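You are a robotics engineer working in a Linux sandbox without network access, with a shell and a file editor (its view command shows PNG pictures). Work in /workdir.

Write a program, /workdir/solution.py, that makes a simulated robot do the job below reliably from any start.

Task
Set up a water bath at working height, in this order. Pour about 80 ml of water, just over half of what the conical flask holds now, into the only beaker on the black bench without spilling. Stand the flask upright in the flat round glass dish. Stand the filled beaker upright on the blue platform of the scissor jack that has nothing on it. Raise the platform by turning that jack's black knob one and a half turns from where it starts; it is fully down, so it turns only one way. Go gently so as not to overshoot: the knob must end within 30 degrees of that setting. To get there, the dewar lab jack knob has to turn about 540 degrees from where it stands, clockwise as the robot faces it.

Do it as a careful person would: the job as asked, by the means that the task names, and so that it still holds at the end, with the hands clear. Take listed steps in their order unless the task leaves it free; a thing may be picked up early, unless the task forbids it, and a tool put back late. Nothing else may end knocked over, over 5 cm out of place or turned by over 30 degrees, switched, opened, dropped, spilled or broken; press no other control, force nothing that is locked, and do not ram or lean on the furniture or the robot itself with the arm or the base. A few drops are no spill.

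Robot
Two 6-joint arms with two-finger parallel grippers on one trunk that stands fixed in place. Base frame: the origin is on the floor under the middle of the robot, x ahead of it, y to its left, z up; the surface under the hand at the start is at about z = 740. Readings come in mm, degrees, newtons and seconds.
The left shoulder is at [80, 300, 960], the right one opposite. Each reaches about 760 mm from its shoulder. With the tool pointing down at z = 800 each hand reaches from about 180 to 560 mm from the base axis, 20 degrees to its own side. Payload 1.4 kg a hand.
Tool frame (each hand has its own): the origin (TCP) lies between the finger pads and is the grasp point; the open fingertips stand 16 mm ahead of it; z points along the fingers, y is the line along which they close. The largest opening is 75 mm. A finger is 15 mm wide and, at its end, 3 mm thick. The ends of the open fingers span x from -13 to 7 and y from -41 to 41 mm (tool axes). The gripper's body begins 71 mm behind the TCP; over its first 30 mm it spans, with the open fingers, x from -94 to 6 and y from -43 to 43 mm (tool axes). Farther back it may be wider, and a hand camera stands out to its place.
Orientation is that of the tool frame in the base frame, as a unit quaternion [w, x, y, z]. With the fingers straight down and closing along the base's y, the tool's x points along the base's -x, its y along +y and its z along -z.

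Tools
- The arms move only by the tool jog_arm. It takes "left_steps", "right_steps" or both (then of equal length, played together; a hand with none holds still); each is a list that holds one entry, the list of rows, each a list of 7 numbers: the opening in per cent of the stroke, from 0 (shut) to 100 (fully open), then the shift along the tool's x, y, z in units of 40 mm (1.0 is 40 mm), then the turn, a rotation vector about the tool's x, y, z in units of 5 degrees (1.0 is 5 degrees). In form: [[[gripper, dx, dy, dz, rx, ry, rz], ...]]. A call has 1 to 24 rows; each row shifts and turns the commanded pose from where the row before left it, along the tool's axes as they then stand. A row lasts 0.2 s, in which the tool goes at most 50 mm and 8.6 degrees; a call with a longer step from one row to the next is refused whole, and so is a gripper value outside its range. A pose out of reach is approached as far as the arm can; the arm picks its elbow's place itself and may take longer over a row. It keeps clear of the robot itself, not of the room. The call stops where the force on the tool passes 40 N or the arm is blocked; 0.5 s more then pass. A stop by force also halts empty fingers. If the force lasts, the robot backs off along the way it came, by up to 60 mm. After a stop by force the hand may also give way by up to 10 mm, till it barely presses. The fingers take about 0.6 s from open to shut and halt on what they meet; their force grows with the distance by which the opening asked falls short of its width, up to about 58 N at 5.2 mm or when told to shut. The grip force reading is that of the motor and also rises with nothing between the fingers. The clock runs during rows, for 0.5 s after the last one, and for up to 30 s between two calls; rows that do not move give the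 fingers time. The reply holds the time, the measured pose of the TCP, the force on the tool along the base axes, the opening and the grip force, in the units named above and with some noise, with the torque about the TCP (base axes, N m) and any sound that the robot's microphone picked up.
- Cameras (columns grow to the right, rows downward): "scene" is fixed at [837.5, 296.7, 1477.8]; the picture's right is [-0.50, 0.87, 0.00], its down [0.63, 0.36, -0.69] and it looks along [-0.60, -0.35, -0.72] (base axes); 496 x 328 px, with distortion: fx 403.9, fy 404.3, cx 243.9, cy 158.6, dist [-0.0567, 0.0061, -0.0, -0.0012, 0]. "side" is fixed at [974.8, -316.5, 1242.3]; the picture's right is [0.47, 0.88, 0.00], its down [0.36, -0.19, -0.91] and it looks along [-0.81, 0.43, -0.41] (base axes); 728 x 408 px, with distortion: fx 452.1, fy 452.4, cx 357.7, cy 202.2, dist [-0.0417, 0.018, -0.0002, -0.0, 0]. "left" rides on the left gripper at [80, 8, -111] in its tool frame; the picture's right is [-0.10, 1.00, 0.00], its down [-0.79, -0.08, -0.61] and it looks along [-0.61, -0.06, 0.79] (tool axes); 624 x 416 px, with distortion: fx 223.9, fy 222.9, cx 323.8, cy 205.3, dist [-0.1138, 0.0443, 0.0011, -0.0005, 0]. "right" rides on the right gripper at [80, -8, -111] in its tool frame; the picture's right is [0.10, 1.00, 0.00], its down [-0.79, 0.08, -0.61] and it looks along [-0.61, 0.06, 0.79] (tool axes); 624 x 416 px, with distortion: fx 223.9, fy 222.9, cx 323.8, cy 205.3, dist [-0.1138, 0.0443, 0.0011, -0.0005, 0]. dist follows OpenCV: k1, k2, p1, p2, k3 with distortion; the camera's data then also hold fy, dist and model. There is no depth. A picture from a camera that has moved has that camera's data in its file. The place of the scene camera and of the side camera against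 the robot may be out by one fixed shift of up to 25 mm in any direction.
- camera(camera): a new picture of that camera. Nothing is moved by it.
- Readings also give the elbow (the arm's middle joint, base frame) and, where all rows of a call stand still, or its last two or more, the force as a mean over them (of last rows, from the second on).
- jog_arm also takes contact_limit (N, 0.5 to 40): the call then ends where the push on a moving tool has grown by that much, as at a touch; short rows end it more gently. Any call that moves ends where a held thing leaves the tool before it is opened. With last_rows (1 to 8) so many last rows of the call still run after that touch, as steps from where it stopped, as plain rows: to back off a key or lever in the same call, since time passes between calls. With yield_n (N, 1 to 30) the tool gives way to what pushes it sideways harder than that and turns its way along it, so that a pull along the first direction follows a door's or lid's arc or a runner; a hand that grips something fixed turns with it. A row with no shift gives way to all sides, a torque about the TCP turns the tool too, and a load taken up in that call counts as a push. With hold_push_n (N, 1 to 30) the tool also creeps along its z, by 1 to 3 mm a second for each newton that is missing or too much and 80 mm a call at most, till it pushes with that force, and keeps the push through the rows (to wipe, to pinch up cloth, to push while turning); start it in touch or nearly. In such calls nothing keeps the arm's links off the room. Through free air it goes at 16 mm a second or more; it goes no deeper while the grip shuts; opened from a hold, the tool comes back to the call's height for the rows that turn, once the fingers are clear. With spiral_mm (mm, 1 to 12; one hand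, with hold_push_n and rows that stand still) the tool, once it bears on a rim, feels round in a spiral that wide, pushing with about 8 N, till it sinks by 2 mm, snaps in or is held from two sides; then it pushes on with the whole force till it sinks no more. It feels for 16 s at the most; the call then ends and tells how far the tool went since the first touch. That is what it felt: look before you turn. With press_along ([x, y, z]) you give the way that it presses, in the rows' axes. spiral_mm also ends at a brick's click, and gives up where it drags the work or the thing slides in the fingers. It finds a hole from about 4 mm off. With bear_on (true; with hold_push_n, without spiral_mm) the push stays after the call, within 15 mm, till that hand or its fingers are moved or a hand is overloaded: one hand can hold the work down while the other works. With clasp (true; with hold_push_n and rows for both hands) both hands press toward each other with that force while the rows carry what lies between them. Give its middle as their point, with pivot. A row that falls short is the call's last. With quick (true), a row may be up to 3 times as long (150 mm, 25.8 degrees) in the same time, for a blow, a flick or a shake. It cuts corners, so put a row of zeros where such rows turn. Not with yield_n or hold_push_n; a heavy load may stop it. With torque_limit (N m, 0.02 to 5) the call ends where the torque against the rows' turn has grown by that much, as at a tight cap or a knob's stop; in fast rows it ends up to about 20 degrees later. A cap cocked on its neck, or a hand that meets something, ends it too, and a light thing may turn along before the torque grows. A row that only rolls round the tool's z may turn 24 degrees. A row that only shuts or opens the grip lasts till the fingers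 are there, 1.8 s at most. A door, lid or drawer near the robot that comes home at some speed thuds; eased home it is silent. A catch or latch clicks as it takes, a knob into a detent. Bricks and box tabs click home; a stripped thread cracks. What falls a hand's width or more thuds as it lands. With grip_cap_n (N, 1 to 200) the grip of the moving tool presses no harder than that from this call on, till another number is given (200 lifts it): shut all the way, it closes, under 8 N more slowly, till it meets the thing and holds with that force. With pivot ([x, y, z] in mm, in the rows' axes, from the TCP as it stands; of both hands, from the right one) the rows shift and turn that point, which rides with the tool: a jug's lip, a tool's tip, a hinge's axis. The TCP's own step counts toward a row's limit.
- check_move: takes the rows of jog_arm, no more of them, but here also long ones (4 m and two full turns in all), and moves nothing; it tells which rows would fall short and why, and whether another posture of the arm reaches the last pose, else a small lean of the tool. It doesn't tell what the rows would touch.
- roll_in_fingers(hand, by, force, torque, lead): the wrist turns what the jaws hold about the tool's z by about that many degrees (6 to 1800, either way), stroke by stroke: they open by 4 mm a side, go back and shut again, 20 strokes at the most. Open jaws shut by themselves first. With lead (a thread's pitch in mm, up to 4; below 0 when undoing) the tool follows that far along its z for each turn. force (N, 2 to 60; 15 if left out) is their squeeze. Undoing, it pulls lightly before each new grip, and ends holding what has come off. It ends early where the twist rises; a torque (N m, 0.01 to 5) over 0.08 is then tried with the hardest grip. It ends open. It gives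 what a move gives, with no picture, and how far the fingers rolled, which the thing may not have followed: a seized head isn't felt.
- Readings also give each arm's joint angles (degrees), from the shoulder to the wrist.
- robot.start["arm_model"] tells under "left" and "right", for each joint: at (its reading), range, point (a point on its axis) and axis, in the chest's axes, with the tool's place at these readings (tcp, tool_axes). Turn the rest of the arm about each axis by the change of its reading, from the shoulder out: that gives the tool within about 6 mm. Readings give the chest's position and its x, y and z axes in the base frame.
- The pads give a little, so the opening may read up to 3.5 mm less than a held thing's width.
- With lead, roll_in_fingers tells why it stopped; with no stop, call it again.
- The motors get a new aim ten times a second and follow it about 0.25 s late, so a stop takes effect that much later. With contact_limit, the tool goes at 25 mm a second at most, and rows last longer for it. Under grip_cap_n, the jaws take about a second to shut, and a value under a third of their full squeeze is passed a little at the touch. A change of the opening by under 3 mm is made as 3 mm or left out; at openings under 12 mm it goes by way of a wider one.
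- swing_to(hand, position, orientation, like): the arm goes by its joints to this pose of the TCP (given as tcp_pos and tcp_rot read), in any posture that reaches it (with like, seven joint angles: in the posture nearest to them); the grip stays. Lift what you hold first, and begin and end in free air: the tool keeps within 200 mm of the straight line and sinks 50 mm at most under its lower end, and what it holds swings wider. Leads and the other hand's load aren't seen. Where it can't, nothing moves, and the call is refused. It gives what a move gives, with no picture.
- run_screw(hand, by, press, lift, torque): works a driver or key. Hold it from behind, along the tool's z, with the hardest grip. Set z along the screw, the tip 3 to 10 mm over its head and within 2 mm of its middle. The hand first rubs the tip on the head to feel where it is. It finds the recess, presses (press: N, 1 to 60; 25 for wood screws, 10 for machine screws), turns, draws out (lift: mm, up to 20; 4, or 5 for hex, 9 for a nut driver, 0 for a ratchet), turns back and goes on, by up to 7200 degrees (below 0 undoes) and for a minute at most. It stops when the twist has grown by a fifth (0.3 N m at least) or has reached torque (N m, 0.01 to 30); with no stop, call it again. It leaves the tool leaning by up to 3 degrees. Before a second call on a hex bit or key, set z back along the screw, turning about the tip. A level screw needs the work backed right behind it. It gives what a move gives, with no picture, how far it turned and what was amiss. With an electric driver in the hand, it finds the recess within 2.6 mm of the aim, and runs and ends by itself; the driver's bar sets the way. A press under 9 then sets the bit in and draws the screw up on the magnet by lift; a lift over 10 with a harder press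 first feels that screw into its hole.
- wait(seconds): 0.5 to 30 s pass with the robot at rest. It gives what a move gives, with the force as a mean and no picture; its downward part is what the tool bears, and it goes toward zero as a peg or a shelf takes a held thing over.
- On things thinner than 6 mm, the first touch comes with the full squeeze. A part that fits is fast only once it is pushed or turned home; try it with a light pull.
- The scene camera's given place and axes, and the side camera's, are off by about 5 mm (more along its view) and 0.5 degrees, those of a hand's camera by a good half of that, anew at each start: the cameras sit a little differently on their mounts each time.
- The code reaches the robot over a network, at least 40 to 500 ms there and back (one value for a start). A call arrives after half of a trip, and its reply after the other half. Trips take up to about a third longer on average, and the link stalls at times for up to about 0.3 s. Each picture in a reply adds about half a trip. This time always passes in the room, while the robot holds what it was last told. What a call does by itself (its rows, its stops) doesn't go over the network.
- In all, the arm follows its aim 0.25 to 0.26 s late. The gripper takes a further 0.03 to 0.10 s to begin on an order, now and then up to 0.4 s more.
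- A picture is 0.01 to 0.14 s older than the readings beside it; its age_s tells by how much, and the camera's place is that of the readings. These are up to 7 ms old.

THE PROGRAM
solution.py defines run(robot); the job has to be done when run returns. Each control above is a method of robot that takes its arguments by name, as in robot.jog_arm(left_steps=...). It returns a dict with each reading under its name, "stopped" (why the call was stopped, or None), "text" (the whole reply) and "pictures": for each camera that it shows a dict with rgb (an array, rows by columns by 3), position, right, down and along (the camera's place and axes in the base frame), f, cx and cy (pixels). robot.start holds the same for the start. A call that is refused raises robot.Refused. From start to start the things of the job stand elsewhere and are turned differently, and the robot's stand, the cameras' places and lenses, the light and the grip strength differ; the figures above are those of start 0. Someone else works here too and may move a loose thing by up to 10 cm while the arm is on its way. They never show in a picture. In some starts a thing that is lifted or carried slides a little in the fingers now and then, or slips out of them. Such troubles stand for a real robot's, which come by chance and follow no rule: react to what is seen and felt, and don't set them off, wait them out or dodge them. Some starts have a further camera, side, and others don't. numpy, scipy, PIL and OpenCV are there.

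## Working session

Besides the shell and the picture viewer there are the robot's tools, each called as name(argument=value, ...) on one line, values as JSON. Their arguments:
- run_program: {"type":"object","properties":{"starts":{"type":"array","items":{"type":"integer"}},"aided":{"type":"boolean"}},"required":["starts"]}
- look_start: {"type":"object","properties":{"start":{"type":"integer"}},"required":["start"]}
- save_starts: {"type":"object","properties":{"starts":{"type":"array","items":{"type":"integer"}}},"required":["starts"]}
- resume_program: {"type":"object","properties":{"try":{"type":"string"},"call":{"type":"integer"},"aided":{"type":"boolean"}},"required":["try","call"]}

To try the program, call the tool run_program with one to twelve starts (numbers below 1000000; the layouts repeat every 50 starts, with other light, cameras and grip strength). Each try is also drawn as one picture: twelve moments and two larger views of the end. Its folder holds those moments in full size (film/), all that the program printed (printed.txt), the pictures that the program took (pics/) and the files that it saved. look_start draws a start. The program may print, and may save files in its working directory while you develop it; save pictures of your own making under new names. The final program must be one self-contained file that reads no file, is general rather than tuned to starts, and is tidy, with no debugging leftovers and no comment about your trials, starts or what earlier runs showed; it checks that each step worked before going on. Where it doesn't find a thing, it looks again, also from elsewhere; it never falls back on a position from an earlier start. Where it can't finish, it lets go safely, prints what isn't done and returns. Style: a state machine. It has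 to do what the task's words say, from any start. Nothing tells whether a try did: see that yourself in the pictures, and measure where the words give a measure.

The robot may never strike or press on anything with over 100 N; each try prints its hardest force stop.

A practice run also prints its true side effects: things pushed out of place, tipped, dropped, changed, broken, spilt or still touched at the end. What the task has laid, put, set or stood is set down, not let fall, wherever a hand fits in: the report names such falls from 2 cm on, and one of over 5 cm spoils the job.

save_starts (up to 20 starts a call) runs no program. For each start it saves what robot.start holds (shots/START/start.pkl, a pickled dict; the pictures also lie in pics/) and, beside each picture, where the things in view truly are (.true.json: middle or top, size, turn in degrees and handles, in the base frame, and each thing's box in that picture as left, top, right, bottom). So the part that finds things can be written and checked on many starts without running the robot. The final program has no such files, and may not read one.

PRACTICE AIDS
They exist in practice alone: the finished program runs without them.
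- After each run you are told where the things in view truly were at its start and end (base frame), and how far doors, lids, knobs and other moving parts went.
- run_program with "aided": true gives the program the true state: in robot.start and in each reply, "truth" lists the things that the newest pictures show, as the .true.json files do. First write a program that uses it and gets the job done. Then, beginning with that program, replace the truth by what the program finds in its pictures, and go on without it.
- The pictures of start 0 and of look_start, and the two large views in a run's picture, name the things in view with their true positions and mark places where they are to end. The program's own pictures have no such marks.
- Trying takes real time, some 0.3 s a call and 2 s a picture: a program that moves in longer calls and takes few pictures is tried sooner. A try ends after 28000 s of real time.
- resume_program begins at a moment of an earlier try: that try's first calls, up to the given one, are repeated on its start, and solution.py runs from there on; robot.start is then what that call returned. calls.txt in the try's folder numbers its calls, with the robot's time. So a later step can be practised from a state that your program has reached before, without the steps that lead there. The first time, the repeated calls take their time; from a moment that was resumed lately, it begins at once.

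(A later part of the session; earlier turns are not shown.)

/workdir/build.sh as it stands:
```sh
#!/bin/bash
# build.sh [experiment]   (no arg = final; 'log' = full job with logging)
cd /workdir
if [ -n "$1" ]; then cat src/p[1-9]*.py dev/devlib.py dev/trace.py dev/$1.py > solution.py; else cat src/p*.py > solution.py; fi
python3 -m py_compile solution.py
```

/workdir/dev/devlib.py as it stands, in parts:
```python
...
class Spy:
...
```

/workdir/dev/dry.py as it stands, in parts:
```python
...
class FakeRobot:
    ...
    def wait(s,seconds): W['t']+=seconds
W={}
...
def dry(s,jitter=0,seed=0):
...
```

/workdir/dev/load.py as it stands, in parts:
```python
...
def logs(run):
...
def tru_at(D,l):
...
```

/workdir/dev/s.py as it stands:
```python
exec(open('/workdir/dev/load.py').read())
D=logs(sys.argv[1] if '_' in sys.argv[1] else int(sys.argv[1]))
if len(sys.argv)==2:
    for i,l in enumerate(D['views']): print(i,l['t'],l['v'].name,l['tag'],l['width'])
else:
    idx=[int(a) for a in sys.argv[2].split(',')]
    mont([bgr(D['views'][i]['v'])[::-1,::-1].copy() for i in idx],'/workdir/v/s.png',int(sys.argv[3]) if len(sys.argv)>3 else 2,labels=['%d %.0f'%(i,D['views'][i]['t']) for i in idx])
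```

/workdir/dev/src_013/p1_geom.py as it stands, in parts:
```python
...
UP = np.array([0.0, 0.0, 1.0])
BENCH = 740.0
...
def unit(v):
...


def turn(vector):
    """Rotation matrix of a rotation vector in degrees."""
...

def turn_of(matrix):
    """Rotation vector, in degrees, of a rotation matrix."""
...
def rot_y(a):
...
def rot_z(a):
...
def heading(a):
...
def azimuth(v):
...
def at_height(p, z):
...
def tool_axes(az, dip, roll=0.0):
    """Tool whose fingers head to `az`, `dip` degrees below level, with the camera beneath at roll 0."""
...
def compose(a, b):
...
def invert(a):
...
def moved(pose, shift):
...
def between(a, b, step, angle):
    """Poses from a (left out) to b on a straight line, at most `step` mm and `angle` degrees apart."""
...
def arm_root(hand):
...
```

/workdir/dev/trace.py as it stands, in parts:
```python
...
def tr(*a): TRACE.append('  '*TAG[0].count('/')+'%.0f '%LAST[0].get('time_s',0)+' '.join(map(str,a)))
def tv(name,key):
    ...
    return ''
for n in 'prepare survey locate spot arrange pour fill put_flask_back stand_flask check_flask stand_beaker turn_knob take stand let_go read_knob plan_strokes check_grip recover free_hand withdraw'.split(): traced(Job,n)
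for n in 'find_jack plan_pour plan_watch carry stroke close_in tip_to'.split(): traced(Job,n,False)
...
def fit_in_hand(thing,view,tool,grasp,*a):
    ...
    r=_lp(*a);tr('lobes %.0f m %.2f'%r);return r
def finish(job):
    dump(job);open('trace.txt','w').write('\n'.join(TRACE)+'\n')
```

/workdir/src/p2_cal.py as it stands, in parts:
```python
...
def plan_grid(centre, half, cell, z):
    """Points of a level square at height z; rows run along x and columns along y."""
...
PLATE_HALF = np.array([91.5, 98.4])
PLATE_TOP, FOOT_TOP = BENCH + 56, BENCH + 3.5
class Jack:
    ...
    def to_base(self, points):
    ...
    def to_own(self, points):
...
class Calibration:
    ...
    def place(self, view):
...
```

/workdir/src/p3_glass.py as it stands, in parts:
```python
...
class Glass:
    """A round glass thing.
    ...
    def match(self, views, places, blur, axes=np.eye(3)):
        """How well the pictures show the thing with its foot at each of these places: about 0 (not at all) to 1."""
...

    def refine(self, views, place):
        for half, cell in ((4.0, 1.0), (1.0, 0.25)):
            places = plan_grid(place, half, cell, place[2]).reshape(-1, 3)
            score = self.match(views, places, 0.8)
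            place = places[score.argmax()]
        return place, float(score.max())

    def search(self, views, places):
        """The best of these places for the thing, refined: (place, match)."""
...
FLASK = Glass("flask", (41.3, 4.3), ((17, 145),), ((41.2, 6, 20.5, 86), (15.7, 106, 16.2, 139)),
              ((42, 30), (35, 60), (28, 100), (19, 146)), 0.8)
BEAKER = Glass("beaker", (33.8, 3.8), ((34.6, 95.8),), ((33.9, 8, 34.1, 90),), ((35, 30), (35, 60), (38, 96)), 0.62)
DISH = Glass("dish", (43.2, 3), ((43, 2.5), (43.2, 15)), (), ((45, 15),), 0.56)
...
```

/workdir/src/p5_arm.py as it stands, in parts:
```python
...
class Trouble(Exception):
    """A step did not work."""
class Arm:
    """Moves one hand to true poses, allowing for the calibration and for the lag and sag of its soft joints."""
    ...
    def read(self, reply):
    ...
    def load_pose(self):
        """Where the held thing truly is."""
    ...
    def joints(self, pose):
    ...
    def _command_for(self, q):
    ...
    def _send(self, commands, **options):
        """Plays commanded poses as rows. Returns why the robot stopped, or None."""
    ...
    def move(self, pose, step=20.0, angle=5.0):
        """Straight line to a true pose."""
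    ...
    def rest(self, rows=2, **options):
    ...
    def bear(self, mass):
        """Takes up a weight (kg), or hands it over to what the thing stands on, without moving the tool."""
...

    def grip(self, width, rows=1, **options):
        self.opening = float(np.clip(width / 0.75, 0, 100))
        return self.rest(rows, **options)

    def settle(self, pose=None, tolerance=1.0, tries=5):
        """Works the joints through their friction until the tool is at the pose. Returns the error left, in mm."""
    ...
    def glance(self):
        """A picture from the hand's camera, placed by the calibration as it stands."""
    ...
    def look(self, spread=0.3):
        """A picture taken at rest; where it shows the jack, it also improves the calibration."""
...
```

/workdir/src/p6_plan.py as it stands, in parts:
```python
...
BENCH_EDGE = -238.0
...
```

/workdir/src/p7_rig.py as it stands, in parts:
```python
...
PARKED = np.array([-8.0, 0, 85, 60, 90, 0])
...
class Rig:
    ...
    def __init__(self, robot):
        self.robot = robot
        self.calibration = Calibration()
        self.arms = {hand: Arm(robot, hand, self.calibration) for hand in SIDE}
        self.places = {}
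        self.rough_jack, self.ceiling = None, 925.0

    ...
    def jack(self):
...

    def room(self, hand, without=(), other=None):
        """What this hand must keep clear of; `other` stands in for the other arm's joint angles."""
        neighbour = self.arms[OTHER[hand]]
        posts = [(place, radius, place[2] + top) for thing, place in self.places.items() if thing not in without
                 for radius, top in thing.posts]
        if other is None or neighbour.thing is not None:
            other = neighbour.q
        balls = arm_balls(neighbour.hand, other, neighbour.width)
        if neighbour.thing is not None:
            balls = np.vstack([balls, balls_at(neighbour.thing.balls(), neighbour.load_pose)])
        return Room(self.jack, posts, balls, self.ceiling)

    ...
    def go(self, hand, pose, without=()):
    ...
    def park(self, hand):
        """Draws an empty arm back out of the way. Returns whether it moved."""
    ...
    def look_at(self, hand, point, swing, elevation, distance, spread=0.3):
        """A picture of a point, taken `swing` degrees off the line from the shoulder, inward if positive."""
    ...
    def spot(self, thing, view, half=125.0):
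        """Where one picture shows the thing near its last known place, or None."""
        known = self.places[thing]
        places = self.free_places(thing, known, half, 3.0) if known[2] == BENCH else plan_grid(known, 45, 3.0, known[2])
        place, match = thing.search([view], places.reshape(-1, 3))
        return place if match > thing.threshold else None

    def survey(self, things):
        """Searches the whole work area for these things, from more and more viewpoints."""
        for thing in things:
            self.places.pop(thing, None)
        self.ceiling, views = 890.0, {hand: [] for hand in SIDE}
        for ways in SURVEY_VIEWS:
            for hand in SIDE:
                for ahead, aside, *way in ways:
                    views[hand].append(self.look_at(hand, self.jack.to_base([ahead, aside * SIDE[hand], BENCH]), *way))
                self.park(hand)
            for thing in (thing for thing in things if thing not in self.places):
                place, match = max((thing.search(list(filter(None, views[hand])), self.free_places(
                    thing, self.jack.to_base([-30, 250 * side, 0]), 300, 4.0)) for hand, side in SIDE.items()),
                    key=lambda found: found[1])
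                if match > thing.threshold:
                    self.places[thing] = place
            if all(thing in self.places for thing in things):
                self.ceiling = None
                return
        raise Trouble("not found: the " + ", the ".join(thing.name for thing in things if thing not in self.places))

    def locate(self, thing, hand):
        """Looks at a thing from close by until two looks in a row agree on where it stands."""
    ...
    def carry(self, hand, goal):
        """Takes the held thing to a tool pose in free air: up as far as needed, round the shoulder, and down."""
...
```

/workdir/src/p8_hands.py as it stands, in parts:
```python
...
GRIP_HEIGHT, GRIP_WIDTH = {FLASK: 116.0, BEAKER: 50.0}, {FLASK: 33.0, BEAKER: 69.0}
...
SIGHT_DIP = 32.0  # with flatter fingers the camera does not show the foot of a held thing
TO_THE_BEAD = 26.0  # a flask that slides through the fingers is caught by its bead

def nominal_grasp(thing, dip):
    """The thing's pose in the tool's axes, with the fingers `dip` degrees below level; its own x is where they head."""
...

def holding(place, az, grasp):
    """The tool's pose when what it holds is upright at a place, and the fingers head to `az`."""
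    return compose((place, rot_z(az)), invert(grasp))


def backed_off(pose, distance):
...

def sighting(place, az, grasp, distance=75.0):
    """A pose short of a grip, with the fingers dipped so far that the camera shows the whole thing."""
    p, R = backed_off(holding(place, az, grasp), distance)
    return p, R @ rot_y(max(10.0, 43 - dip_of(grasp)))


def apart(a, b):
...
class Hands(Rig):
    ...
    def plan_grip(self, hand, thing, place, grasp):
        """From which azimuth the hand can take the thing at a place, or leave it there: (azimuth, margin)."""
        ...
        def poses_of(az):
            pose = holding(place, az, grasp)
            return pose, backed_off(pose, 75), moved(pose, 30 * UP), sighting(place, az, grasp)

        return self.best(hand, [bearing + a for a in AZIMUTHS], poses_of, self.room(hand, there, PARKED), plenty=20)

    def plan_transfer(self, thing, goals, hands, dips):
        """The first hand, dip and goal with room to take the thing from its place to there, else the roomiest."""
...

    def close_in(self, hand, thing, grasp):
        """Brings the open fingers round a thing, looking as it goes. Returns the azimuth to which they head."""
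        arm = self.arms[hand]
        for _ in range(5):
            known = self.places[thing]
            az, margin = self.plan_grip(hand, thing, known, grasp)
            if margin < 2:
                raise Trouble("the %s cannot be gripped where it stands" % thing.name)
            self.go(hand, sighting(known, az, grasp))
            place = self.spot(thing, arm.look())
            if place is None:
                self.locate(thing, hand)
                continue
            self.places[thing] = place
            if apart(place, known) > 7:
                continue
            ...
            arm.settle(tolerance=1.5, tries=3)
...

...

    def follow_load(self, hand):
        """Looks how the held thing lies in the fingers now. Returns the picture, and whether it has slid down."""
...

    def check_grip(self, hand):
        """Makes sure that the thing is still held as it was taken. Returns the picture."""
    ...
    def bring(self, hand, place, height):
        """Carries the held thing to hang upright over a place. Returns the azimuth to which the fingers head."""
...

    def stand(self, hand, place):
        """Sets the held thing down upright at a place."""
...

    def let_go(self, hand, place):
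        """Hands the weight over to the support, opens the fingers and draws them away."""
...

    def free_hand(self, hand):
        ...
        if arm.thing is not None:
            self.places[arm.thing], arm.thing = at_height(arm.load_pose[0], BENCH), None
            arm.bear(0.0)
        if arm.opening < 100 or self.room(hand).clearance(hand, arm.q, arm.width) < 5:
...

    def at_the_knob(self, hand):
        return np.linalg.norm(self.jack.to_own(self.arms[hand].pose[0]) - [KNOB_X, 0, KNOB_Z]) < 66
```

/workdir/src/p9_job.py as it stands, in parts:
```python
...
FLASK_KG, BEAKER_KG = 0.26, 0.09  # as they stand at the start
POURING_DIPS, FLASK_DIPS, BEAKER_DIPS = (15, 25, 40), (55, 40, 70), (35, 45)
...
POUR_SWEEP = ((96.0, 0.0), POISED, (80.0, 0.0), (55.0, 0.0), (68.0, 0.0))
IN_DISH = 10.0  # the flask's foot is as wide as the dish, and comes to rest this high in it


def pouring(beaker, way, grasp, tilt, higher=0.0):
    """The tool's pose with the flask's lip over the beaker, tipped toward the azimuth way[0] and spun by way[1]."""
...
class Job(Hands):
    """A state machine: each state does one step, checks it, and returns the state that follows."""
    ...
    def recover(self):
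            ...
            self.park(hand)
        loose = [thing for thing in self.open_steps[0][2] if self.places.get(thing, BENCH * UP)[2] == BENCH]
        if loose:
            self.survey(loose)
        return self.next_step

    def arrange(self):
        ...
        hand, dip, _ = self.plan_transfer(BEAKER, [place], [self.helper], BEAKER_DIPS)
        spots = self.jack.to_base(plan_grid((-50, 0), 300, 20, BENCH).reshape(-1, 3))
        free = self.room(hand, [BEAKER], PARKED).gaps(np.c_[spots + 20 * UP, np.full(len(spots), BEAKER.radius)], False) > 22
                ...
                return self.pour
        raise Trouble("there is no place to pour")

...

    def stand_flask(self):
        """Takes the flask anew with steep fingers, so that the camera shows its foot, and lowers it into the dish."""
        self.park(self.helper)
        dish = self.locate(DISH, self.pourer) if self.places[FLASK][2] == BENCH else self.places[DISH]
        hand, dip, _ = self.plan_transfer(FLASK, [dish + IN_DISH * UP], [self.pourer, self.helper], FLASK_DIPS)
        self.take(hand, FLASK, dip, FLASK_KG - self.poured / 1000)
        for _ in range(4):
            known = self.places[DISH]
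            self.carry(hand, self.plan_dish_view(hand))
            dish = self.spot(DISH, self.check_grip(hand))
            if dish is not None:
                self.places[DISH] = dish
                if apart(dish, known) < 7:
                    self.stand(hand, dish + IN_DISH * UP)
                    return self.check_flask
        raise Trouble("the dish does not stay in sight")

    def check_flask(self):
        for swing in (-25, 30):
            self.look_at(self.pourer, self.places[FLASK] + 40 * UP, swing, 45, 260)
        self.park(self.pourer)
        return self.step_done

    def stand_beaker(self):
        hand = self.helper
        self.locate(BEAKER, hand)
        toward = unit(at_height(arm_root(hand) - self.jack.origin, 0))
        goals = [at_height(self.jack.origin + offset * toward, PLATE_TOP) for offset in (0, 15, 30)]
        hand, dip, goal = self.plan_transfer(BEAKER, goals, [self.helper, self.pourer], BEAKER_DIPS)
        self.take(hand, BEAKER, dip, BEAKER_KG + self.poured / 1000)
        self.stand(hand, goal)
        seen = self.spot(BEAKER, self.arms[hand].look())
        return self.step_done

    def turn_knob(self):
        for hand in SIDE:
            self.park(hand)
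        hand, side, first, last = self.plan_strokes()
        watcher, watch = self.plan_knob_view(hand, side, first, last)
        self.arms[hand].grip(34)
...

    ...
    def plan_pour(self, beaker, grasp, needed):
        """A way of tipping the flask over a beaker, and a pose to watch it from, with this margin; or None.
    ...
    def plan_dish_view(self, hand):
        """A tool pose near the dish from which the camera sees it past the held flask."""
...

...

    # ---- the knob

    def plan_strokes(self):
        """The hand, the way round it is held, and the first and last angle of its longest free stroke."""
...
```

```bash
cd /workdir; cat dev/f1.py; for r in 015_start2 015_start6; do python3 dev/s.py $r | grep check_flask; done; cat > dev/f2.py <<'E'
exec(open('/workdir/dev/load.py').read())
def fit_leaning(thing, views, place):
    best=(-1,place,np.zeros(3))
    for half,cell,tips,blur in ((12.,3.,plan_grid((0,0),15,3,0),1.6),(3.,1.,plan_grid((0,0),2,1,0),.8)):
        places=plan_grid(best[1],half,cell,place[2]).reshape(-1,3);fits=[]
        for tip in best[2]+tips.reshape(-1,3):
            score=thing.match(views,places,blur,turn(tip));fits.append((score.max(),places[score.argmax()],tip))
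        best=max(fits,key=lambda f:f[0])
    return best
for run in sys.argv[1:]:
    D=logs(run);L=[l for l in D['views'] if l['tag'].endswith('check_flask')]
    for a,b in zip(L[::2],L[1::2]):
        t=tru_at(D,b);tilt=[x['tilt'] for r in D['q'] if r['t']<=b['t'] for x in r['truth'] or [] if x['name']=='conical flask'][-1]
        for vs in ([a['v'],b['v']],[a['v']],[b['v']]):
            t0=time.time();m,p,tip=fit_leaning(FLASK,vs,at_height(t['dish'],BENCH+10));R=turn(tip)
            d,dm=DISH.search(vs,plan_grid(p,30,3,BENCH).reshape(-1,3))
            print(run,len(vs),'true',tilt,'fit %.1f m %.2f'%(np.linalg.norm(tip),m),tip[:2],'centre err',(p+72.4*R[:,2]-t['flask']-72.4*UP).round(1),'foot-dish',(p-t['dish'])[:2].round(1),'dish m %.2f err'%dm,(d-t['dish'])[:2].round(1),'%.1fs'%(time.time()-t0))
E
OMP_NUM_THREADS=1 python3 dev/f2.py 015_start2 015_start6 018_start1 018_start3
```

```text
exec(open('/workdir/dev/load.py').read())
ims=[];lab=[]
for run in sys.argv[1:]:
    D=logs(run)
    for l in [l for l in D['views'] if 'check_flask' in l['tag']]:
        v=l['v'];b=tru_at(D,l)['dish'];f=unit(at_height(b-v.p,0));ex=np.cross(f,UP);n=unit(b+30*UP-v.p);ey=np.cross(ex,n)
        ims.append(rect(v,b,ex,ey,(-60,60),(-45,120),2.6,.7));lab.append('%.0f %s'%(l['t'],[t['tilt'] for t in l['truth'] if 'flask' in t['name']]))
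mont(ims,'/workdir/v/z.png',4,labels=lab)
16 134.7 right check_flask 74.3
17 139.5 right check_flask 74.3
23 195.7 right check_flask 74.5
24 200.6 right check_flask 74.5
30 257.5 right check_flask 74.3
31 262.4 right check_flask 74.3
37 322.8 right check_flask 74.3
38 327.8 right check_flask 74.3
16 118.5 right check_flask 75.0
17 122.7 right check_flask 75.0
23 175.1 right check_flask 74.8
24 179.4 right check_flask 74.8
015_start2 2 true 1 fit 2.2 m 1.14 [1. 2.] centre err [ 3.5 -0.3 -1.7] foot-dish [1. 0.] dish m 0.75 err [-0.2 -0.2] 0.4s
015_start2 1 true 1 fit 3.0 m 1.17 [0. 3.] centre err [ 3.8 -0.  -1.7] foot-dish [ 0. -1.] dish m 0.83 err [8.2 4.2] 0.2s
015_start2 1 true 1 fit 1.4 m 1.15 [1. 1.] centre err [ 2.3 -0.3 -1.6] foot-dish [1. 0.] dish m 0.84 err [ 9.5 -3.5] 0.2s
015_start2 2 true 1 fit 2.2 m 1.14 [1. 2.] centre err [ 2.5 -0.3 -1.7] foot-dish [0. 0.] dish m 0.75 err [-1.  0.] 0.4s
015_start2 1 true 1 fit 3.0 m 1.17 [0. 3.] centre err [ 3.8 -0.  -1.7] foot-dish [ 0. -1.] dish m 0.83 err [7.  4.8] 0.2s
015_start2 1 true 1 fit 3.2 m 1.15 [1. 3.] centre err [ 3.8 -0.3 -1.7] foot-dish [0. 0.] dish m 0.80 err [ 9.8 -3. ] 0.2s
015_start2 2 true 6 fit 7.1 m 1.16 [5. 5.] centre err [ 3.3 -0.3 -2.2] foot-dish [-3.  5.] dish m 0.72 err [-0.8 -1.2] 0.4s
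015_start2 1 true 6 fit 7.8 m 1.16 [5. 6.] centre err [ 3.6 -0.3 -2.3] foot-dish [-4.  5.] dish m 0.82 err [5.5 8.8] 0.2s
015_start2 1 true 6 fit 7.1 m 1.16 [5. 5.] centre err [ 3.3 -0.3 -2.2] foot-dish [-3.  5.] dish m 0.83 err [7.  0.2] 0.2s
015_start2 2 true 12 fit 13.0 m 1.11 [-1. 13.] centre err [ 1.3 -0.6 -2.5] foot-dish [-8. -2.] dish m 0.82 err [-0.2  0. ] 0.4s
015_start2 1 true 12 fit 15.1 m 1.15 [-2. 15.] centre err [ 2.7  0.6 -3.1] foot-dish [-9. -2.] dish m 0.79 err [ 0.2 -2. ] 0.2s
015_start2 1 true 12 fit 17.0 m 1.14 [ 1. 17.] centre err [ 4.2 -2.1 -3.8] foot-dish [-10.  -1.] dish m 0.86 err [-0.2  0. ] 0.2s
015_start6 2 true 8 fit 7.1 m 1.16 [ 1. -7.] centre err [ 2.2  1.7 -2.2] foot-dish [8. 2.] dish m 0.76 err [-1.2  0. ] 0.4s
015_start6 1 true 8 fit 7.1 m 1.15 [ 1. -7.] centre err [ 2.2  1.7 -2.2] foot-dish [8. 2.] dish m 0.81 err [11.8  7.5] 0.2s
015_start6 1 true 8 fit 6.1 m 1.17 [ 1. -6.] centre err [ 3.4  1.7 -2. ] foot-dish [8. 2.] dish m 0.84 err [13.5  0.2] 0.2s
015_start6 2 true 10 fit 10.0 m 1.15 [  0. -10.] centre err [ 1.4  1.  -1.7] foot-dish [9. 1.] dish m 0.78 err [-1.5  0.2] 0.4s
015_start6 1 true 10 fit 11.2 m 1.13 [ -2. -11.] centre err [ 0.2  2.5 -2. ] foot-dish [9. 0.] dish m 0.83 err [11.5  6.8] 0.2s
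015_start6 1 true 10 fit 8.2 m 1.18 [ 2. -8.] centre err [ 3.9 -1.5 -1.3] foot-dish [9. 1.] dish m 0.85 err [13.8 -0.2] 0.2s
018_start1 2 true 2 fit 2.2 m 1.12 [ 1. -2.] centre err [ 1.5 -1.3 -1.7] foot-dish [3. 0.] dish m 0.76 err [8.  2.2] 0.4s
018_start1 1 true 2 fit 1.0 m 1.13 [ 0. -1.] centre err [ 1.7 -1.  -1.6] foot-dish [ 2. -1.] dish m 0.91 err [9.8 3.8] 0.2s
018_start1 1 true 2 fit 2.0 m 1.15 [2. 0.] centre err [ 4.  -1.5 -1.6] foot-dish [3. 1.] dish m 0.88 err [10.  -3.5] 0.2s
018_start3 2 true 1 fit 0.0 m 1.08 [0. 0.] centre err [ 2.   1.  -1.6] foot-dish [2. 1.] dish m 0.78 err [ 0.8 -0.8] 0.4s
018_start3 1 true 1 fit 1.0 m 1.09 [ 0. -1.] centre err [ 1.7  1.  -1.6] foot-dish [3. 1.] dish m 0.88 err [7.5 6.2] 0.2s
018_start3 1 true 1 fit 1.4 m 1.07 [1. 1.] centre err [ 3.3  0.7 -1.6] foot-dish [2. 2.] dish m 0.86 err [11.5 -1.5] 0.2s
```

```bash
cd /workdir; cat > dev/ed.py <<'E'
def sub(f,a,b):
    s=open(f).read();assert s.count(a)==1,(f,a,s.count(a));open(f,'w').write(s.replace(a,b))
def cut(f,a,b,new):
    s=open(f).read();assert s.count(a)==1,(f,a,s.count(a));i=s.index(a);j=s.index(b,i+1) if b else len(s);open(f,'w').write(s[:i]+new+s[j:])
E
python3 - <<'E'
exec(open('dev/ed.py').read())
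f='src/p3_glass.py'
cut(f,'    def refine(self','\n\nFLASK =','''    def refine(self, views, place, axes=np.eye(3)):
        for half, cell in ((4.0, 1.0), (1.0, 0.25)):
            places = plan_grid(place, half, cell, place[2]).reshape(-1, 3)
            score = self.match(views, places, 0.8, axes)
            place = places[score.argmax()]
        return place, float(score.max())

    def search(self, views, places, axes=np.eye(3)):
        """The best of these places for the thing, refined: (place, match)."""
        score = np.concatenate([self.match(views, part, 1.6, axes) for part in np.array_split(places, len(places) // 2000 + 1)])
        found = []
        for _ in range(3):
            peak = places[score.argmax()]
            found.append(self.refine(views, peak, axes))
            score[np.linalg.norm(places - peak, axis=1) < 9] = -1
        return max(found, key=lambda f: f[1])

    def fit_lean(self, views, place):
        """How the thing stands near a place: (match, its foot, its lean as a rotation vector)."""
        best = (0.0, place, np.zeros(3))
        for half, cell, steepest, step, blur in ((15.0, 3.0, 15, 3, 1.6), (3.0, 1.0, 2, 1, 0.8)):
            places, fits = plan_grid(best[1], half, cell, place[2]).reshape(-1, 3), []
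            for lean in plan_grid(best[2], steepest, step, 0).reshape(-1, 3):
                score = self.match(views, places, blur, turn(lean))
                fits.append((float(score.max()), places[score.argmax()], lean))
            best = max(fits, key=lambda fit: fit[0])
        return best
''')
f='src/p7_rig.py'
sub(f,'        self.places = {}\n','        self.places, self.leans = {}, {}\n')
sub(f,'''        place, match = thing.search([view], places.reshape(-1, 3))
''','''        place, match = thing.search([view], places.reshape(-1, 3), self.axes_of(thing))
''')
sub(f,'''    def room(self, hand''','''    def axes_of(self, thing):
        return turn(self.leans.get(thing, np.zeros(3)))

    def room(self, hand''')
sub(f,'''            self.places.pop(thing, None)
''','''            self.places.pop(thing, None)
            self.leans.pop(thing, None)
''')
f='src/p8_hands.py'
sub(f,'''def holding(place, az, grasp):
    """The tool's pose when what it holds is upright at a place, and the fingers head to `az`."""
    return compose((place, rot_z(az)), invert(grasp))
''','''def holding(place, az, grasp, axes=np.eye(3)):
    """The tool's pose when what it holds is at a place, upright unless `axes` lean, and the fingers head to `az`."""
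    return compose((place, axes @ rot_z(az)), invert(grasp))
''')
sub(f,'''def sighting(place, az, grasp, distance=75.0):''','''def sighting(grip, grasp, distance=75.0):''')
sub(f,'backed_off(holding(place, az, grasp), distance)','backed_off(grip, distance)')
sub(f,'sighting(place, az, grasp)\n\n        return','sighting(pose, grasp)\n\n        return')
cut(f,'    def close_in(','    def follow_load(','''    def spare_places(self, hand, thing, grasp, near, needed):
        """Free places on the bench where the hand can leave the thing with this margin, the nearest first."""
        spots = self.jack.to_base(plan_grid((-50, 0), 300, 20, BENCH).reshape(-1, 3))
        gaps = self.room(hand, [thing], PARKED).gaps(np.c_[spots + 20 * UP, np.full(len(spots), thing.radius)], False)
        spots = spots[(gaps > 22) & (self.jack.to_own(spots)[:, 0] > BENCH_EDGE + 50)]
        return (spot for spot in sorted(spots, key=lambda spot: apart(spot, near))
                if self.plan_grip(hand, thing, spot, grasp)[1] > needed)

    def close_in(self, hand, thing, grasp):
        """Brings the open fingers round a thing, looking as it goes. Returns the azimuth to which they head."""
        arm = self.arms[hand]
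        for _ in range(5):
            known, axes = self.places[thing], self.axes_of(thing)
            az, margin = self.plan_grip(hand, thing, known, grasp)
            if margin < 2:
                raise Trouble("the %s cannot be gripped where it stands" % thing.name)
            self.go(hand, sighting(holding(known, az, grasp, axes), grasp))
            place = self.spot(thing, arm.look())
            if place is None:
                self.locate(thing, hand)
                continue
            self.places[thing] = place
            if apart(place, known) > 7:
                continue
            arm.move(sighting(holding(place, az, grasp, axes), grasp, 48), 10)
            nearer, match = thing.refine([arm.look()], place, axes)
            if match > 0.6 * thing.threshold and apart(nearer, place) < 4:
                self.places[thing] = (place + nearer) / 2
                grip = holding(self.places[thing], az, grasp, axes)
                arm.move(backed_off(grip, 35), 8)
                arm.settle(tolerance=2, tries=2)
                arm.move(grip, 7)
                arm.settle(tolerance=2, tries=2)
                return az
            arm.move(sighting(holding(place, az, grasp, axes), grasp), 10)
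        raise Trouble("the %s does not stay in place" % thing.name)

    def take(self, hand, thing, dip, mass):
        """Grips a thing and lifts it clear."""
        arm, grasp = self.arms[hand], nominal_grasp(thing, dip)
        arm.grip(75)
        az = self.close_in(hand, thing, grasp)
        arm.grip(0, rows=2)
        if abs(arm.width - GRIP_WIDTH[thing]) > 5:
            raise Trouble("the fingers missed the %s" % thing.name)
        arm.thing, arm.taken_from, arm.held_width = thing, self.places.pop(thing), arm.width
        place, axes = compose(invert(arm.pose), (arm.taken_from, self.axes_of(thing) @ rot_z(az)))
        arm.grasp = (place * [1, 0, 1], rot_y(turn_of(axes @ grasp[1].T)[1]) @ grasp[1])
        self.leans.pop(thing, None)
        arm.target = arm.joints(arm.pose)
        arm.bear(mass)
        arm.move(holding(arm.taken_from + 28 * UP, az, arm.grasp), 8)
        self.check_grip(hand)

''')
cut(f,'    def stand(self','    def let_go(','''    def lower(self, hand, place):
        """Lowers the held thing upright onto a place. Returns whether it came all the way down."""
        arm = self.arms[hand]
        foot, axes = arm.load_pose
        if apart(foot, place) < 15 and foot[2] < place[2] + 12:
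            az = azimuth(axes[:, 0])
        else:
            az = self.bring(hand, place, 28)
            self.follow_load(hand)
            arm.move(holding(place + 18 * UP, az, arm.grasp), 6)
            arm.settle(tolerance=2.5, tries=3)
        arm.move(holding(place - UP, az, arm.grasp), 3)
        arm.rest(2)
        return arm.load_pose[0][2] < place[2] + 8

    def stand(self, hand, place):
        """Sets the held thing down at a place; if something is in the way there, at a spare place on the bench."""
        arm = self.arms[hand]
        if not self.lower(hand, place) and place[2] == BENCH:
            arm.move(moved(arm.aim, 35 * UP), 8)
            spare = (spot for spot in self.spare_places(hand, arm.thing, arm.grasp, place, 9) if apart(spot, place) > 110)
            place = next(spare, place)
            self.lower(hand, place)
        self.let_go(hand, place)

''')
f='src/p9_job.py'
cut(f,"        spots = self.jack.to_base(plan_grid((-50","        raise Trouble(\"there is no place to pour\")",'''        for needed in (14, 9):
            for spot in self.spare_places(hand, BEAKER, nominal_grasp(BEAKER, dip), place, needed):
                if self.plan_pour(spot, grasp, needed):
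                    self.take(hand, BEAKER, dip, BEAKER_KG + self.poured / 1000)
                    self.stand(hand, spot)
                    self.locate(BEAKER, hand)
                    return self.pour
''')
cut(f,'    def stand_flask(','    def turn_knob(','''    def stand_flask(self):
        """Takes the flask anew with steep fingers, so that the camera shows its foot, and feels it into the dish."""
        self.park(self.helper)
        dish = self.locate(DISH, self.pourer) if self.places[FLASK][2] == BENCH else self.places[DISH]
        hand, dip, _ = self.plan_transfer(FLASK, [dish + IN_DISH * UP], [self.pourer, self.helper], FLASK_DIPS)
        self.take(hand, FLASK, dip, FLASK_KG - self.poured / 1000)
        for _ in range(3):
            if self.seat_flask(hand, self.aim_at_dish(hand)):
                return self.check_flask
        raise Trouble("the flask does not go into the dish")

    def check_flask(self):
        foot = self.places[FLASK]
        views = [self.look_at(self.pourer, foot + 40 * UP, swing, 45, 260) for swing in (-25, 30)]
        match, place, lean = FLASK.fit_lean(list(filter(None, views)), foot)
        if match < FLASK.threshold:
            self.places[FLASK] = at_height(foot, BENCH)
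            raise Trouble("the flask is not seen in the dish")
        if np.linalg.norm(lean) > 4.5:
            self.places[FLASK], self.leans[FLASK] = place - 1.5 * UP, lean
            raise Trouble("the flask leans in the dish")
        self.park(self.pourer)
        return self.step_done

    def stand_beaker(self):
        self.locate(BEAKER, self.helper)
        toward = unit(at_height(arm_root(self.helper) - self.jack.origin, 0))
        goals = [at_height(self.jack.origin + offset * toward, PLATE_TOP) for offset in (0, 15, 30)]
        hand, dip, goal = self.plan_transfer(BEAKER, goals, [self.helper, self.pourer], BEAKER_DIPS)
        self.take(hand, BEAKER, dip, BEAKER_KG + self.poured / 1000)
        self.stand(hand, goal)
        views = (self.arms[hand].look() if swing is None else self.look_at(hand, goal + 30 * UP, swing, 52, 260)
                 for swing in (None, 0, 30))
        if not any(view is not None and self.spot(BEAKER, view) is not None for view in views):
            self.places[BEAKER] = at_height(goal, BENCH)
            raise Trouble("the beaker is not seen on the platform")
        return self.step_done

''')
sub(f,'''    # ---- the knob

    def plan_strokes''','''    def aim_at_dish(self, hand):
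        """Looks at the dish and the held flask in one picture. Returns the place to aim the flask's foot at."""
        arm = self.arms[hand]
        for _ in range(3):
            known = self.places[DISH]
            self.carry(hand, self.plan_dish_view(hand))
            dish = self.spot(DISH, self.check_grip(hand))
            if dish is None:
                break
            self.places[DISH] = dish
            if apart(dish, known) < 7:
                return dish + LOST_MOTION * unit(at_height(dish - arm.load_pose[0], 0))
        raise Trouble("the dish is not where it was")

    def seat_flask(self, hand, aim):
        """Sets the foot on the dish's rim, then lightly here and there until it sinks in; lets go if it does."""
        arm = self.arms[hand]
        az = self.bring(hand, aim, 30)

        def touch(ahead, aside):
            arm.move(holding(aim + rot_z(az) @ [ahead, aside, IN_DISH + 10], az, arm.grasp), 5)
            arm.settle(tries=3)
            arm.move(moved(arm.aim, -15 * UP), 2.5)
            arm.rest(2)
            return arm.load_pose[0][2] - BENCH

        rim = touch(8, 0)
        for offset in SEAT_OFFSETS if rim > IN_DISH - 1 else ():
            if IN_DISH - 3 < touch(*offset) < rim - 1.05:
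                arm.relax()
                self.places[DISH] = at_height(arm.load_pose[0], BENCH)
                self.let_go(hand, self.places[DISH] + IN_DISH * UP)
                return True
        arm.move(moved(arm.aim, 25 * UP), 6)
        return False

    # ---- the knob

    def plan_strokes''')
sub(f,'''comes to rest this high in it
''','''comes to rest this high in it
SEAT_OFFSETS = ((-1.5, 0), (-1.5, 4), (-1.5, -4), (-7, 0), (3.5, 0), (-7, 5), (-7, -5), (3.5, 5), (3.5, -5), (-1.5, 8), (-1.5, -8))
LOST_MOTION = 2.0  # how far the hand falls short of its readings after a reversal
''')
sub(f,'''        loose = [thing for thing in self.open_steps[0][2] if self.places.get(thing, BENCH * UP)[2] == BENCH]
        if loose:
            self.survey(loose)
''','''        loose = self.open_steps[0][2]
        if loose and all(self.places.get(thing, BENCH * UP)[2] == BENCH for thing in loose):
            self.survey(loose)
''')
sub('src/p5_arm.py','''    def grip(self''','''    def relax(self):
        """Stops pressing and bearing: commands the pose that the tool has."""
        self.sag, self.direction, self.mass = np.zeros(6), np.zeros(6), 0.0
        self.target = self.joints(self.pose)
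        return self._send(between(self.command, self._command_for(self.target), 3, 1))

    def grip(self''')
sub('dev/trace.py',"free_hand withdraw'","free_hand withdraw seat_flask aim_at_dish lower'")
sub('dev/trace.py',"def finish(job):","""_fl=Glass.fit_lean
def fl(s,*a):
    r=_fl(s,*a);tr('LEAN m %.2f'%r[0],r[1],r[2],'true',tv('conical flask','tilt'));return r
Glass.fit_lean=fl
def finish(job):""")
E
cat > dev/e7.py <<'E'
def run(robot):
    job=JOB[0]=Job(Spy(robot))
    try:
        del job.open_steps[1:]
        job.run();print('gauge',job.poured)
        h=job.helper;arm=job.arms[h];job.take(h,BEAKER,35,.17)
        o=job.jack.origin;az=azimuth(o-arm_root(h))
        p=holding(at_height(o-40*heading(az),BENCH+170.),az,arm.grasp);job.carry(h,p)
        arm.move((p[0],tool_axes(az,10)))
        c=arm.command
        for s in (1,-1):
            r=arm._send([(c[0],c[1]@rot_z(s*a)) for a in range(3,112,3)]);job.robot.wait(seconds=15);arm.glance();t=tv('lab beaker','tilt');print(r,t)
            if t>100: break
            arm._send([(c[0],c[1]@rot_z(s*a)) for a in range(70,0,-5)])
    finally: finish(job)
E
cat dev/dry.py dev/dry_extra.py
```

```text
"""Offline dry run of the state machine: ideal arms, ideal perception."""
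exec(open('/workdir/dev/load.py').read())
import traceback
class FakeRobot:
    class Refused(Exception): pass
    def __init__(s):
        s.start={}
        for h in SIDE:
            s.start.update({h+'_tcp_rot':[0,0,1,0],h+'_tcp_pos':[395,300*SIDE[h],886],h+'_joint angles':[0,26.7,0,93,60.3,90,0],h+'_grip_width':75,h+'_contact_force':[0,0,0]})
    def wait(s,seconds): W['t']+=seconds
W={}
class FakeView:
    def __init__(s,arm):
        p,R=arm.pose;s.name=arm.hand;s.p=p+R@CAMERA_PLACE[arm.hand];s.R=R@CAMERA_AXES[arm.hand]
def audit(arm,q):
    job=W['job'];posts=[(p,r-(3 if t is BEAKER else 0),p[2]+top) for t,p in W['at'].items() if t is not arm.thing and t not in W['skip'] for r,top in t.posts]
    o=job.arms[OTHER[arm.hand]]
    b=arm_balls(arm.hand,q,arm.width)
    room=Room(job.jack,posts);g=room.gaps(b[10:]).min();ga=Room(job.jack,other_arm=arm_balls(o.hand,o.q,o.width)).arm_gaps(b).min()+15
    for k,v in(('body',g),('arms',ga),('joint',joint_margin(q))):
        if v<W['min'].get(k,(99,))[0]: W['min'][k]=(round(v),sys._getframe(3).f_code.co_name+'<'+W['state'])
def follow(s,path,**o):
    for q in path:
        if len(path)>1: audit(s,q)
        s.target=q
    s.q=s.target;s.reading=s.command=forward(s.hand,s.q);W['t']+=.2*len(path)+.9
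    if s.thing is FLASK:
        t=np.arccos(min(1,s.load_pose[1][2,2]))/DEG;W['ml']=max(W['ml'],W['fill']-np.interp(t,(76,79,82,85,88,91,97),(197,166,134,103,74,47,10)))
Arm.follow_joints=follow
def send(s,c,**o):
    W['t']+=.2*len(c)+.9;s.q=s.target;s.reading=forward(s.hand,s.q);s.width=s.opening*.75
    if s.opening==0:
        near=[t for t,p in W['at'].items() if np.linalg.norm((p-s.pose[0])[:2])<10 and t in GRIP_WIDTH]
        s.width=GRIP_WIDTH[s.thing or near[0]] if s.thing or near else 15
Arm._send=send
def look(s,spread=0): W['t']+=1.9;W['looks']+=1;return FakeView(s)
Arm.look=Arm.glance=look
def find_jack(s): s.calibration.jack=W['jack']
Rig.find_jack=find_jack
def search(s,views,places):
    p=W['at'][s];ok=len(places) and np.linalg.norm(places-p,axis=1).min()<6
    return (p.copy(),1.0) if ok else (p,0.)
Glass.search=search
Glass.refine=lambda s,v,p:(W['at'][s].copy(),1.)
_let=Job.let_go
def let_go(s,hand,*a):
    t=s.arms[hand].thing;W['at'][t]=a[0];W['n_'+t.name]=W.get('n_'+t.name,0)+1;return _let(s,hand,*a)
Job.let_go=let_go
exec(open('/workdir/dev/dry_extra.py').read())
def layout(s):
    T=start_truth(s);J=T['dewar lab jack top'];j=Jack(J['top'][0],J['top'][1],J['yaw']+90);return j,tru(s,j)
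def dry(s,jitter=0,seed=0):
    j,P=layout(s);rng=np.random.default_rng(seed*100+s)
    W.clear();W.update(jack=j,at={GL[k]:p for k,p in P.items()},t=0,looks=0,ml=0,fill=145,min={},skip=(),state='',note=[])
    job=W['job']=Job(FakeRobot())
    if jitter:
        job.calibration.jack=j;job.places=dict(W['at']);t=list(GL.values())[rng.integers(3)]
        c=job.free_places(t,W['at'][t],100,5);d=np.linalg.norm(c-W['at'][t],axis=1)
        room=Room(j,[(p,o.radius,800) for o,p in W['at'].items() if o is not t]);g=room.gaps(np.c_[c+6*UP,0*d],False)
        c=c[(d>50)&(d<100)&(g>t.radius+jitter)&(j.to_own(c)[:,0]>BENCH_EDGE+t.radius-20)]
        if len(c): W['at'][t]=c[rng.integers(len(c))];W['note'].append((t.name,j.to_own(W['at'][t])[:2].round().tolist()))
        job.places={}
    for h in SIDE: job.calibration.errors[h][:6]=rng.normal(0,1,6)*Calibration.SPREAD[:6]*(seed>0)
    state=job.prepare;t0=time.time();seq=[]
    try:
        while state and len(seq)<35: W['state']=state.__name__;seq.append(W['state']);state=state()
        r='ok' if state is None else 'LOOP'
    except Trouble as e: r='FAIL %s: %s @%s'%(W['state'],e,'/'.join(f.name for f in traceback.extract_tb(e.__traceback__)[2:]))
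    return '%d %s t=%.0f cpu=%.0f looks=%d ml=%.0f moves=%s %s %s'%(s,r,W['t'],time.time()-t0,W['looks'],W['ml'],W.get('n_beaker',0),W['min'],W['note']+[W.get('kv')])
if __name__=='__main__':
    from multiprocessing import Pool
    S=eval(sys.argv[1]);jit=int(sys.argv[2]) if len(sys.argv)>2 else 0;seed=int(sys.argv[3]) if len(sys.argv)>3 else 0
    with Pool(2) as p:
        R=p.starmap(dry,[(s,jit,seed) for s in S],1)
    import re
    for r in R:
        if len(S)<6 or ' ok ' not in r or min(map(int,re.findall(r"\((-?\d+), '",r)))<3: print(r)
    print('ok',sum(' ok ' in r for r in R),'of',len(R),'moved',[r.split()[0] for r in R if 'moves=1' not in r],'knob views',sorted(int(a) for r in R for a in re.findall(r"t', (\d+)\)\]",r)),'cpu max',max(int(re.search('cpu=(\\d+)',r)[1]) for r in R),'t max',max(int(re.search(' t=(\\d+)',r)[1]) for r in R))
LevelGauge.__init__=lambda s,v,p,d:None
LevelGauge.millilitres=lambda s,v:W['ml']
def fit_in_hand(thing,view,tool,grasp): return grasp,1.
def lobe_phase(view,jack,h):
    W['kv']=(view.name,int(np.arccos(unit(jack.to_base([KNOB_FACE,0,h])-view.p)@jack.R[:,0])/DEG));return W['job'].turned%(360/7),1.
```

```bash
cd /workdir; python3 - <<'E'
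exec(open('dev/ed.py').read())
f='src/p8_hands.py'
sub(f,"            self.places[arm.thing], arm.thing = at_height(arm.load_pose[0], BENCH), None\n","            self.places[arm.thing], arm.thing = self.landing(arm.load_pose[0]), None\n")
sub(f,"    def at_the_knob(",'''    def landing(self, point):
        """Where a thing comes to stand that leaves the fingers at this point."""
        if (abs(self.jack.to_own(point)[:2]) < PLATE_HALF - BEAKER.radius).all():
            return at_height(point, PLATE_TOP)
        return at_height(point, BENCH + IN_DISH * (DISH in self.places and apart(point, self.places[DISH]) < 20))

    def at_the_knob(''')
sub(f,"TO_THE_BEAD =","IN_DISH = 10.0  # the flask's foot is as wide as the dish, and comes to rest this high in it\nTO_THE_BEAD =")
f='src/p9_job.py'
sub(f,"IN_DISH = 10.0  # the flask's foot is as wide as the dish, and comes to rest this high in it\n","")
sub(f,'''        self.park(self.helper)
        dish = self.locate(DISH, self.pourer) if self.places[FLASK][2] == BENCH else self.places[DISH]
''','''        self.park(self.helper)
        if self.places[FLASK][2] > BENCH and FLASK not in self.leans:
            return self.check_flask
        dish = self.places[DISH] if FLASK in self.leans else self.locate(DISH, self.pourer)
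''')
sub(f,'''    def stand_beaker(self):
''','''    def stand_beaker(self):
        if self.places[BEAKER][2] == PLATE_TOP:
            return self.check_beaker
''')
cut(f,"        views = (self.arms[hand].look() if swing","    def turn_knob(",'''        return self.check_beaker

    def check_beaker(self):
        for hand, swing in itertools.product((self.helper, self.pourer), (0, 30)):
            view = self.look_at(hand, self.places[BEAKER] + 30 * UP, swing, 45, 260)
            if view and self.spot(BEAKER, view) is not None:
                return self.step_done
        self.places[BEAKER] = at_height(self.places[BEAKER], BENCH)
        raise Trouble("the beaker is not seen on the platform")

''')
sub('dev/trace.py',"aim_at_dish lower'","aim_at_dish lower check_beaker'")
sub('dev/dry.py',"def search(s,views,places):","def search(s,views,places,axes=None):")
sub('dev/dry.py',"lambda s,v,p:(W","lambda s,v,p,a=None:(W")
sub('dev/dry_extra.py',"def fit_in_hand(thing,view,tool,grasp): return grasp,1.","""def fit_in_hand(thing,view,tool,grasp,*a): return 1.,grasp
Glass.fit_lean=lambda s,v,p:(1.1,p,np.zeros(3))
_rest=Arm.rest
def rest(s,*a,**k):
    if sys._getframe(1).f_code.co_name=='touch':
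        W['touch']=W.get('touch',0)+1;s.target=s.joints(moved(s.aim,(BENCH+(13.3 if W['touch']%2 else 11.3)-s.load_pose[0][2])*UP))
    return _rest(s,*a,**k)
Arm.rest=rest""")
E
time OMP_NUM_THREADS=1 python3 dev/dry.py 'range(50)' 2>&1 | cut -c1-330
```

```text
39 ok t=557 cpu=2 looks=57 ml=78 moves=1 {'joint': (5, 'go<turn_knob'), 'body': (1, 'move<turn_knob'), 'arms': (29, 'move<pour')} [('right', 34)]
ok 50 of 50 moved ['0', '3', '5', '7', '8', '13', '15', '19', '20', '23', '26', '27', '28', '31', '32', '33', '35', '38', '41', '42', '43', '46', '48', '49'] knob views [28, 28, 28, 28, 28, 28, 28, 28, 28, 28, 28, 28, 28, 28, 28, 28, 28, 28, 28, 28, 28, 28, 28, 28, 28, 28, 28, 28, 28, 28, 28, 28, 28, 28, 28, 28, 28, 28, 28, 28, 
real	0m43.510s
user	1m24.564s
sys	0m0.380s
```

```bash
cd /workdir; ./build.sh e7; for a in "10 1" "10 2"; do OMP_NUM_THREADS=1 python3 dev/dry.py 'range(50)' $a 2>&1 | sed 's/moved \[.*cpu/cpu/' | cut -c1-260; done
```

```text
7 ok t=578 cpu=2 looks=63 ml=78 moves=2 {'joint': (10, 'go<turn_knob'), 'body': (2, 'move<arrange'), 'arms': (39, 'move<turn_knob')} [('flask', [56.0, -186.0]), ('left', 28)]
19 FAIL turn_knob: the knob is out of reach @plan_strokes t=377 cpu=2 looks=52 ml=78 moves=2 {'joint': (8, 'go<pour'), 'body': (2, 'move<stand_beaker'), 'arms': (87, 'move<pour')} [('beaker', [-111.0, 320.0]), None]
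25 ok t=572 cpu=2 looks=58 ml=78 moves=1 {'joint': (9, 'go<turn_knob'), 'body': (2, 'move<stand_beaker'), 'arms': (63, 'carry<pour')} [('beaker', [-126.0, 175.0]), ('right', 34)]
32 ok t=572 cpu=2 looks=63 ml=78 moves=2 {'joint': (9, 'go<pour'), 'body': (2, 'move<stand_beaker'), 'arms': (45, 'stroke<turn_knob')} [('dish', [-194.0, -207.0]), ('right', 28)]
38 ok t=638 cpu=3 looks=64 ml=78 moves=2 {'joint': (10, 'move<turn_knob'), 'body': (0, 'move<stand_beaker'), 'arms': (65, 'move<pour')} [('beaker', [-73.0, 167.0]), ('left', 34)]
39 ok t=561 cpu=2 looks=57 ml=78 moves=1 {'joint': (9, 'go<turn_knob'), 'body': (0, 'go<turn_knob'), 'arms': (37, 'tip_to<pour')} [('beaker', [-184.0, 218.0]), ('right', 34)]
46 ok t=616 cpu=2 looks=65 ml=78 moves=2 {'joint': (8, 'go<check_beaker'), 'body': (2, 'move<turn_knob'), 'arms': (37, 'stroke<turn_knob')} [('dish', [-94.0, -234.0]), ('left', 22)]
ok 49 of 50 cpu max 3 t max 688
1 ok t=539 cpu=1 looks=58 ml=78 moves=1 {'joint': (13, 'go<turn_knob'), 'body': (-6, 'move<turn_knob'), 'arms': (33, 'stroke<turn_knob')} [('flask', [94.0, -214.0]), ('left', 28)]
7 ok t=581 cpu=2 looks=63 ml=78 moves=2 {'joint': (11, 'go<pour'), 'body': (1, 'move<stand_beaker'), 'arms': (28, 'tip_to<pour')} [('flask', [-19.0, -276.0]), ('left', 28)]
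25 ok t=552 cpu=1 looks=59 ml=78 moves=1 {'joint': (13, 'move<turn_knob'), 'body': (0, 'move<turn_knob'), 'arms': (26, 'tip_to<pour')} [('dish', [-104.0, -242.0]), ('left', 28)]
26 ok t=624 cpu=3 looks=63 ml=78 moves=2 {'joint': (15, 'move<turn_knob'), 'body': (0, 'move<stand_beaker'), 'arms': (79, 'tip_to<pour')} [('dish', [-110.0, -244.0]), ('left', 34)]
37 ok t=578 cpu=2 looks=57 ml=78 moves=1 {'joint': (7, 'go<turn_knob'), 'body': (-2, 'move<turn_knob'), 'arms': (29, 'carry<pour')} [('dish', [-160.0, -225.0]), ('right', 28)]
39 ok t=571 cpu=2 looks=57 ml=78 moves=1 {'joint': (8, 'move<turn_knob'), 'body': (1, 'move<turn_knob'), 'arms': (43, 'tip_to<pour')} [('dish', [-168.0, -216.0]), ('right', 34)]
40 ok t=572 cpu=2 looks=58 ml=78 moves=1 {'joint': (7, 'go<turn_knob'), 'body': (-3, 'move<turn_knob'), 'arms': (35, 'tip_to<pour')} [('dish', [-102.0, -227.0]), ('right', 34)]
42 ok t=643 cpu=2 looks=64 ml=78 moves=2 {'joint': (8, 'go<pour'), 'body': (2, 'move<stand_beaker'), 'arms': (46, 'tip_to<pour')} [('dish', [-198.0, -302.0]), ('left', 28)]
ok 50 of 50 cpu max 3 t max 859
```

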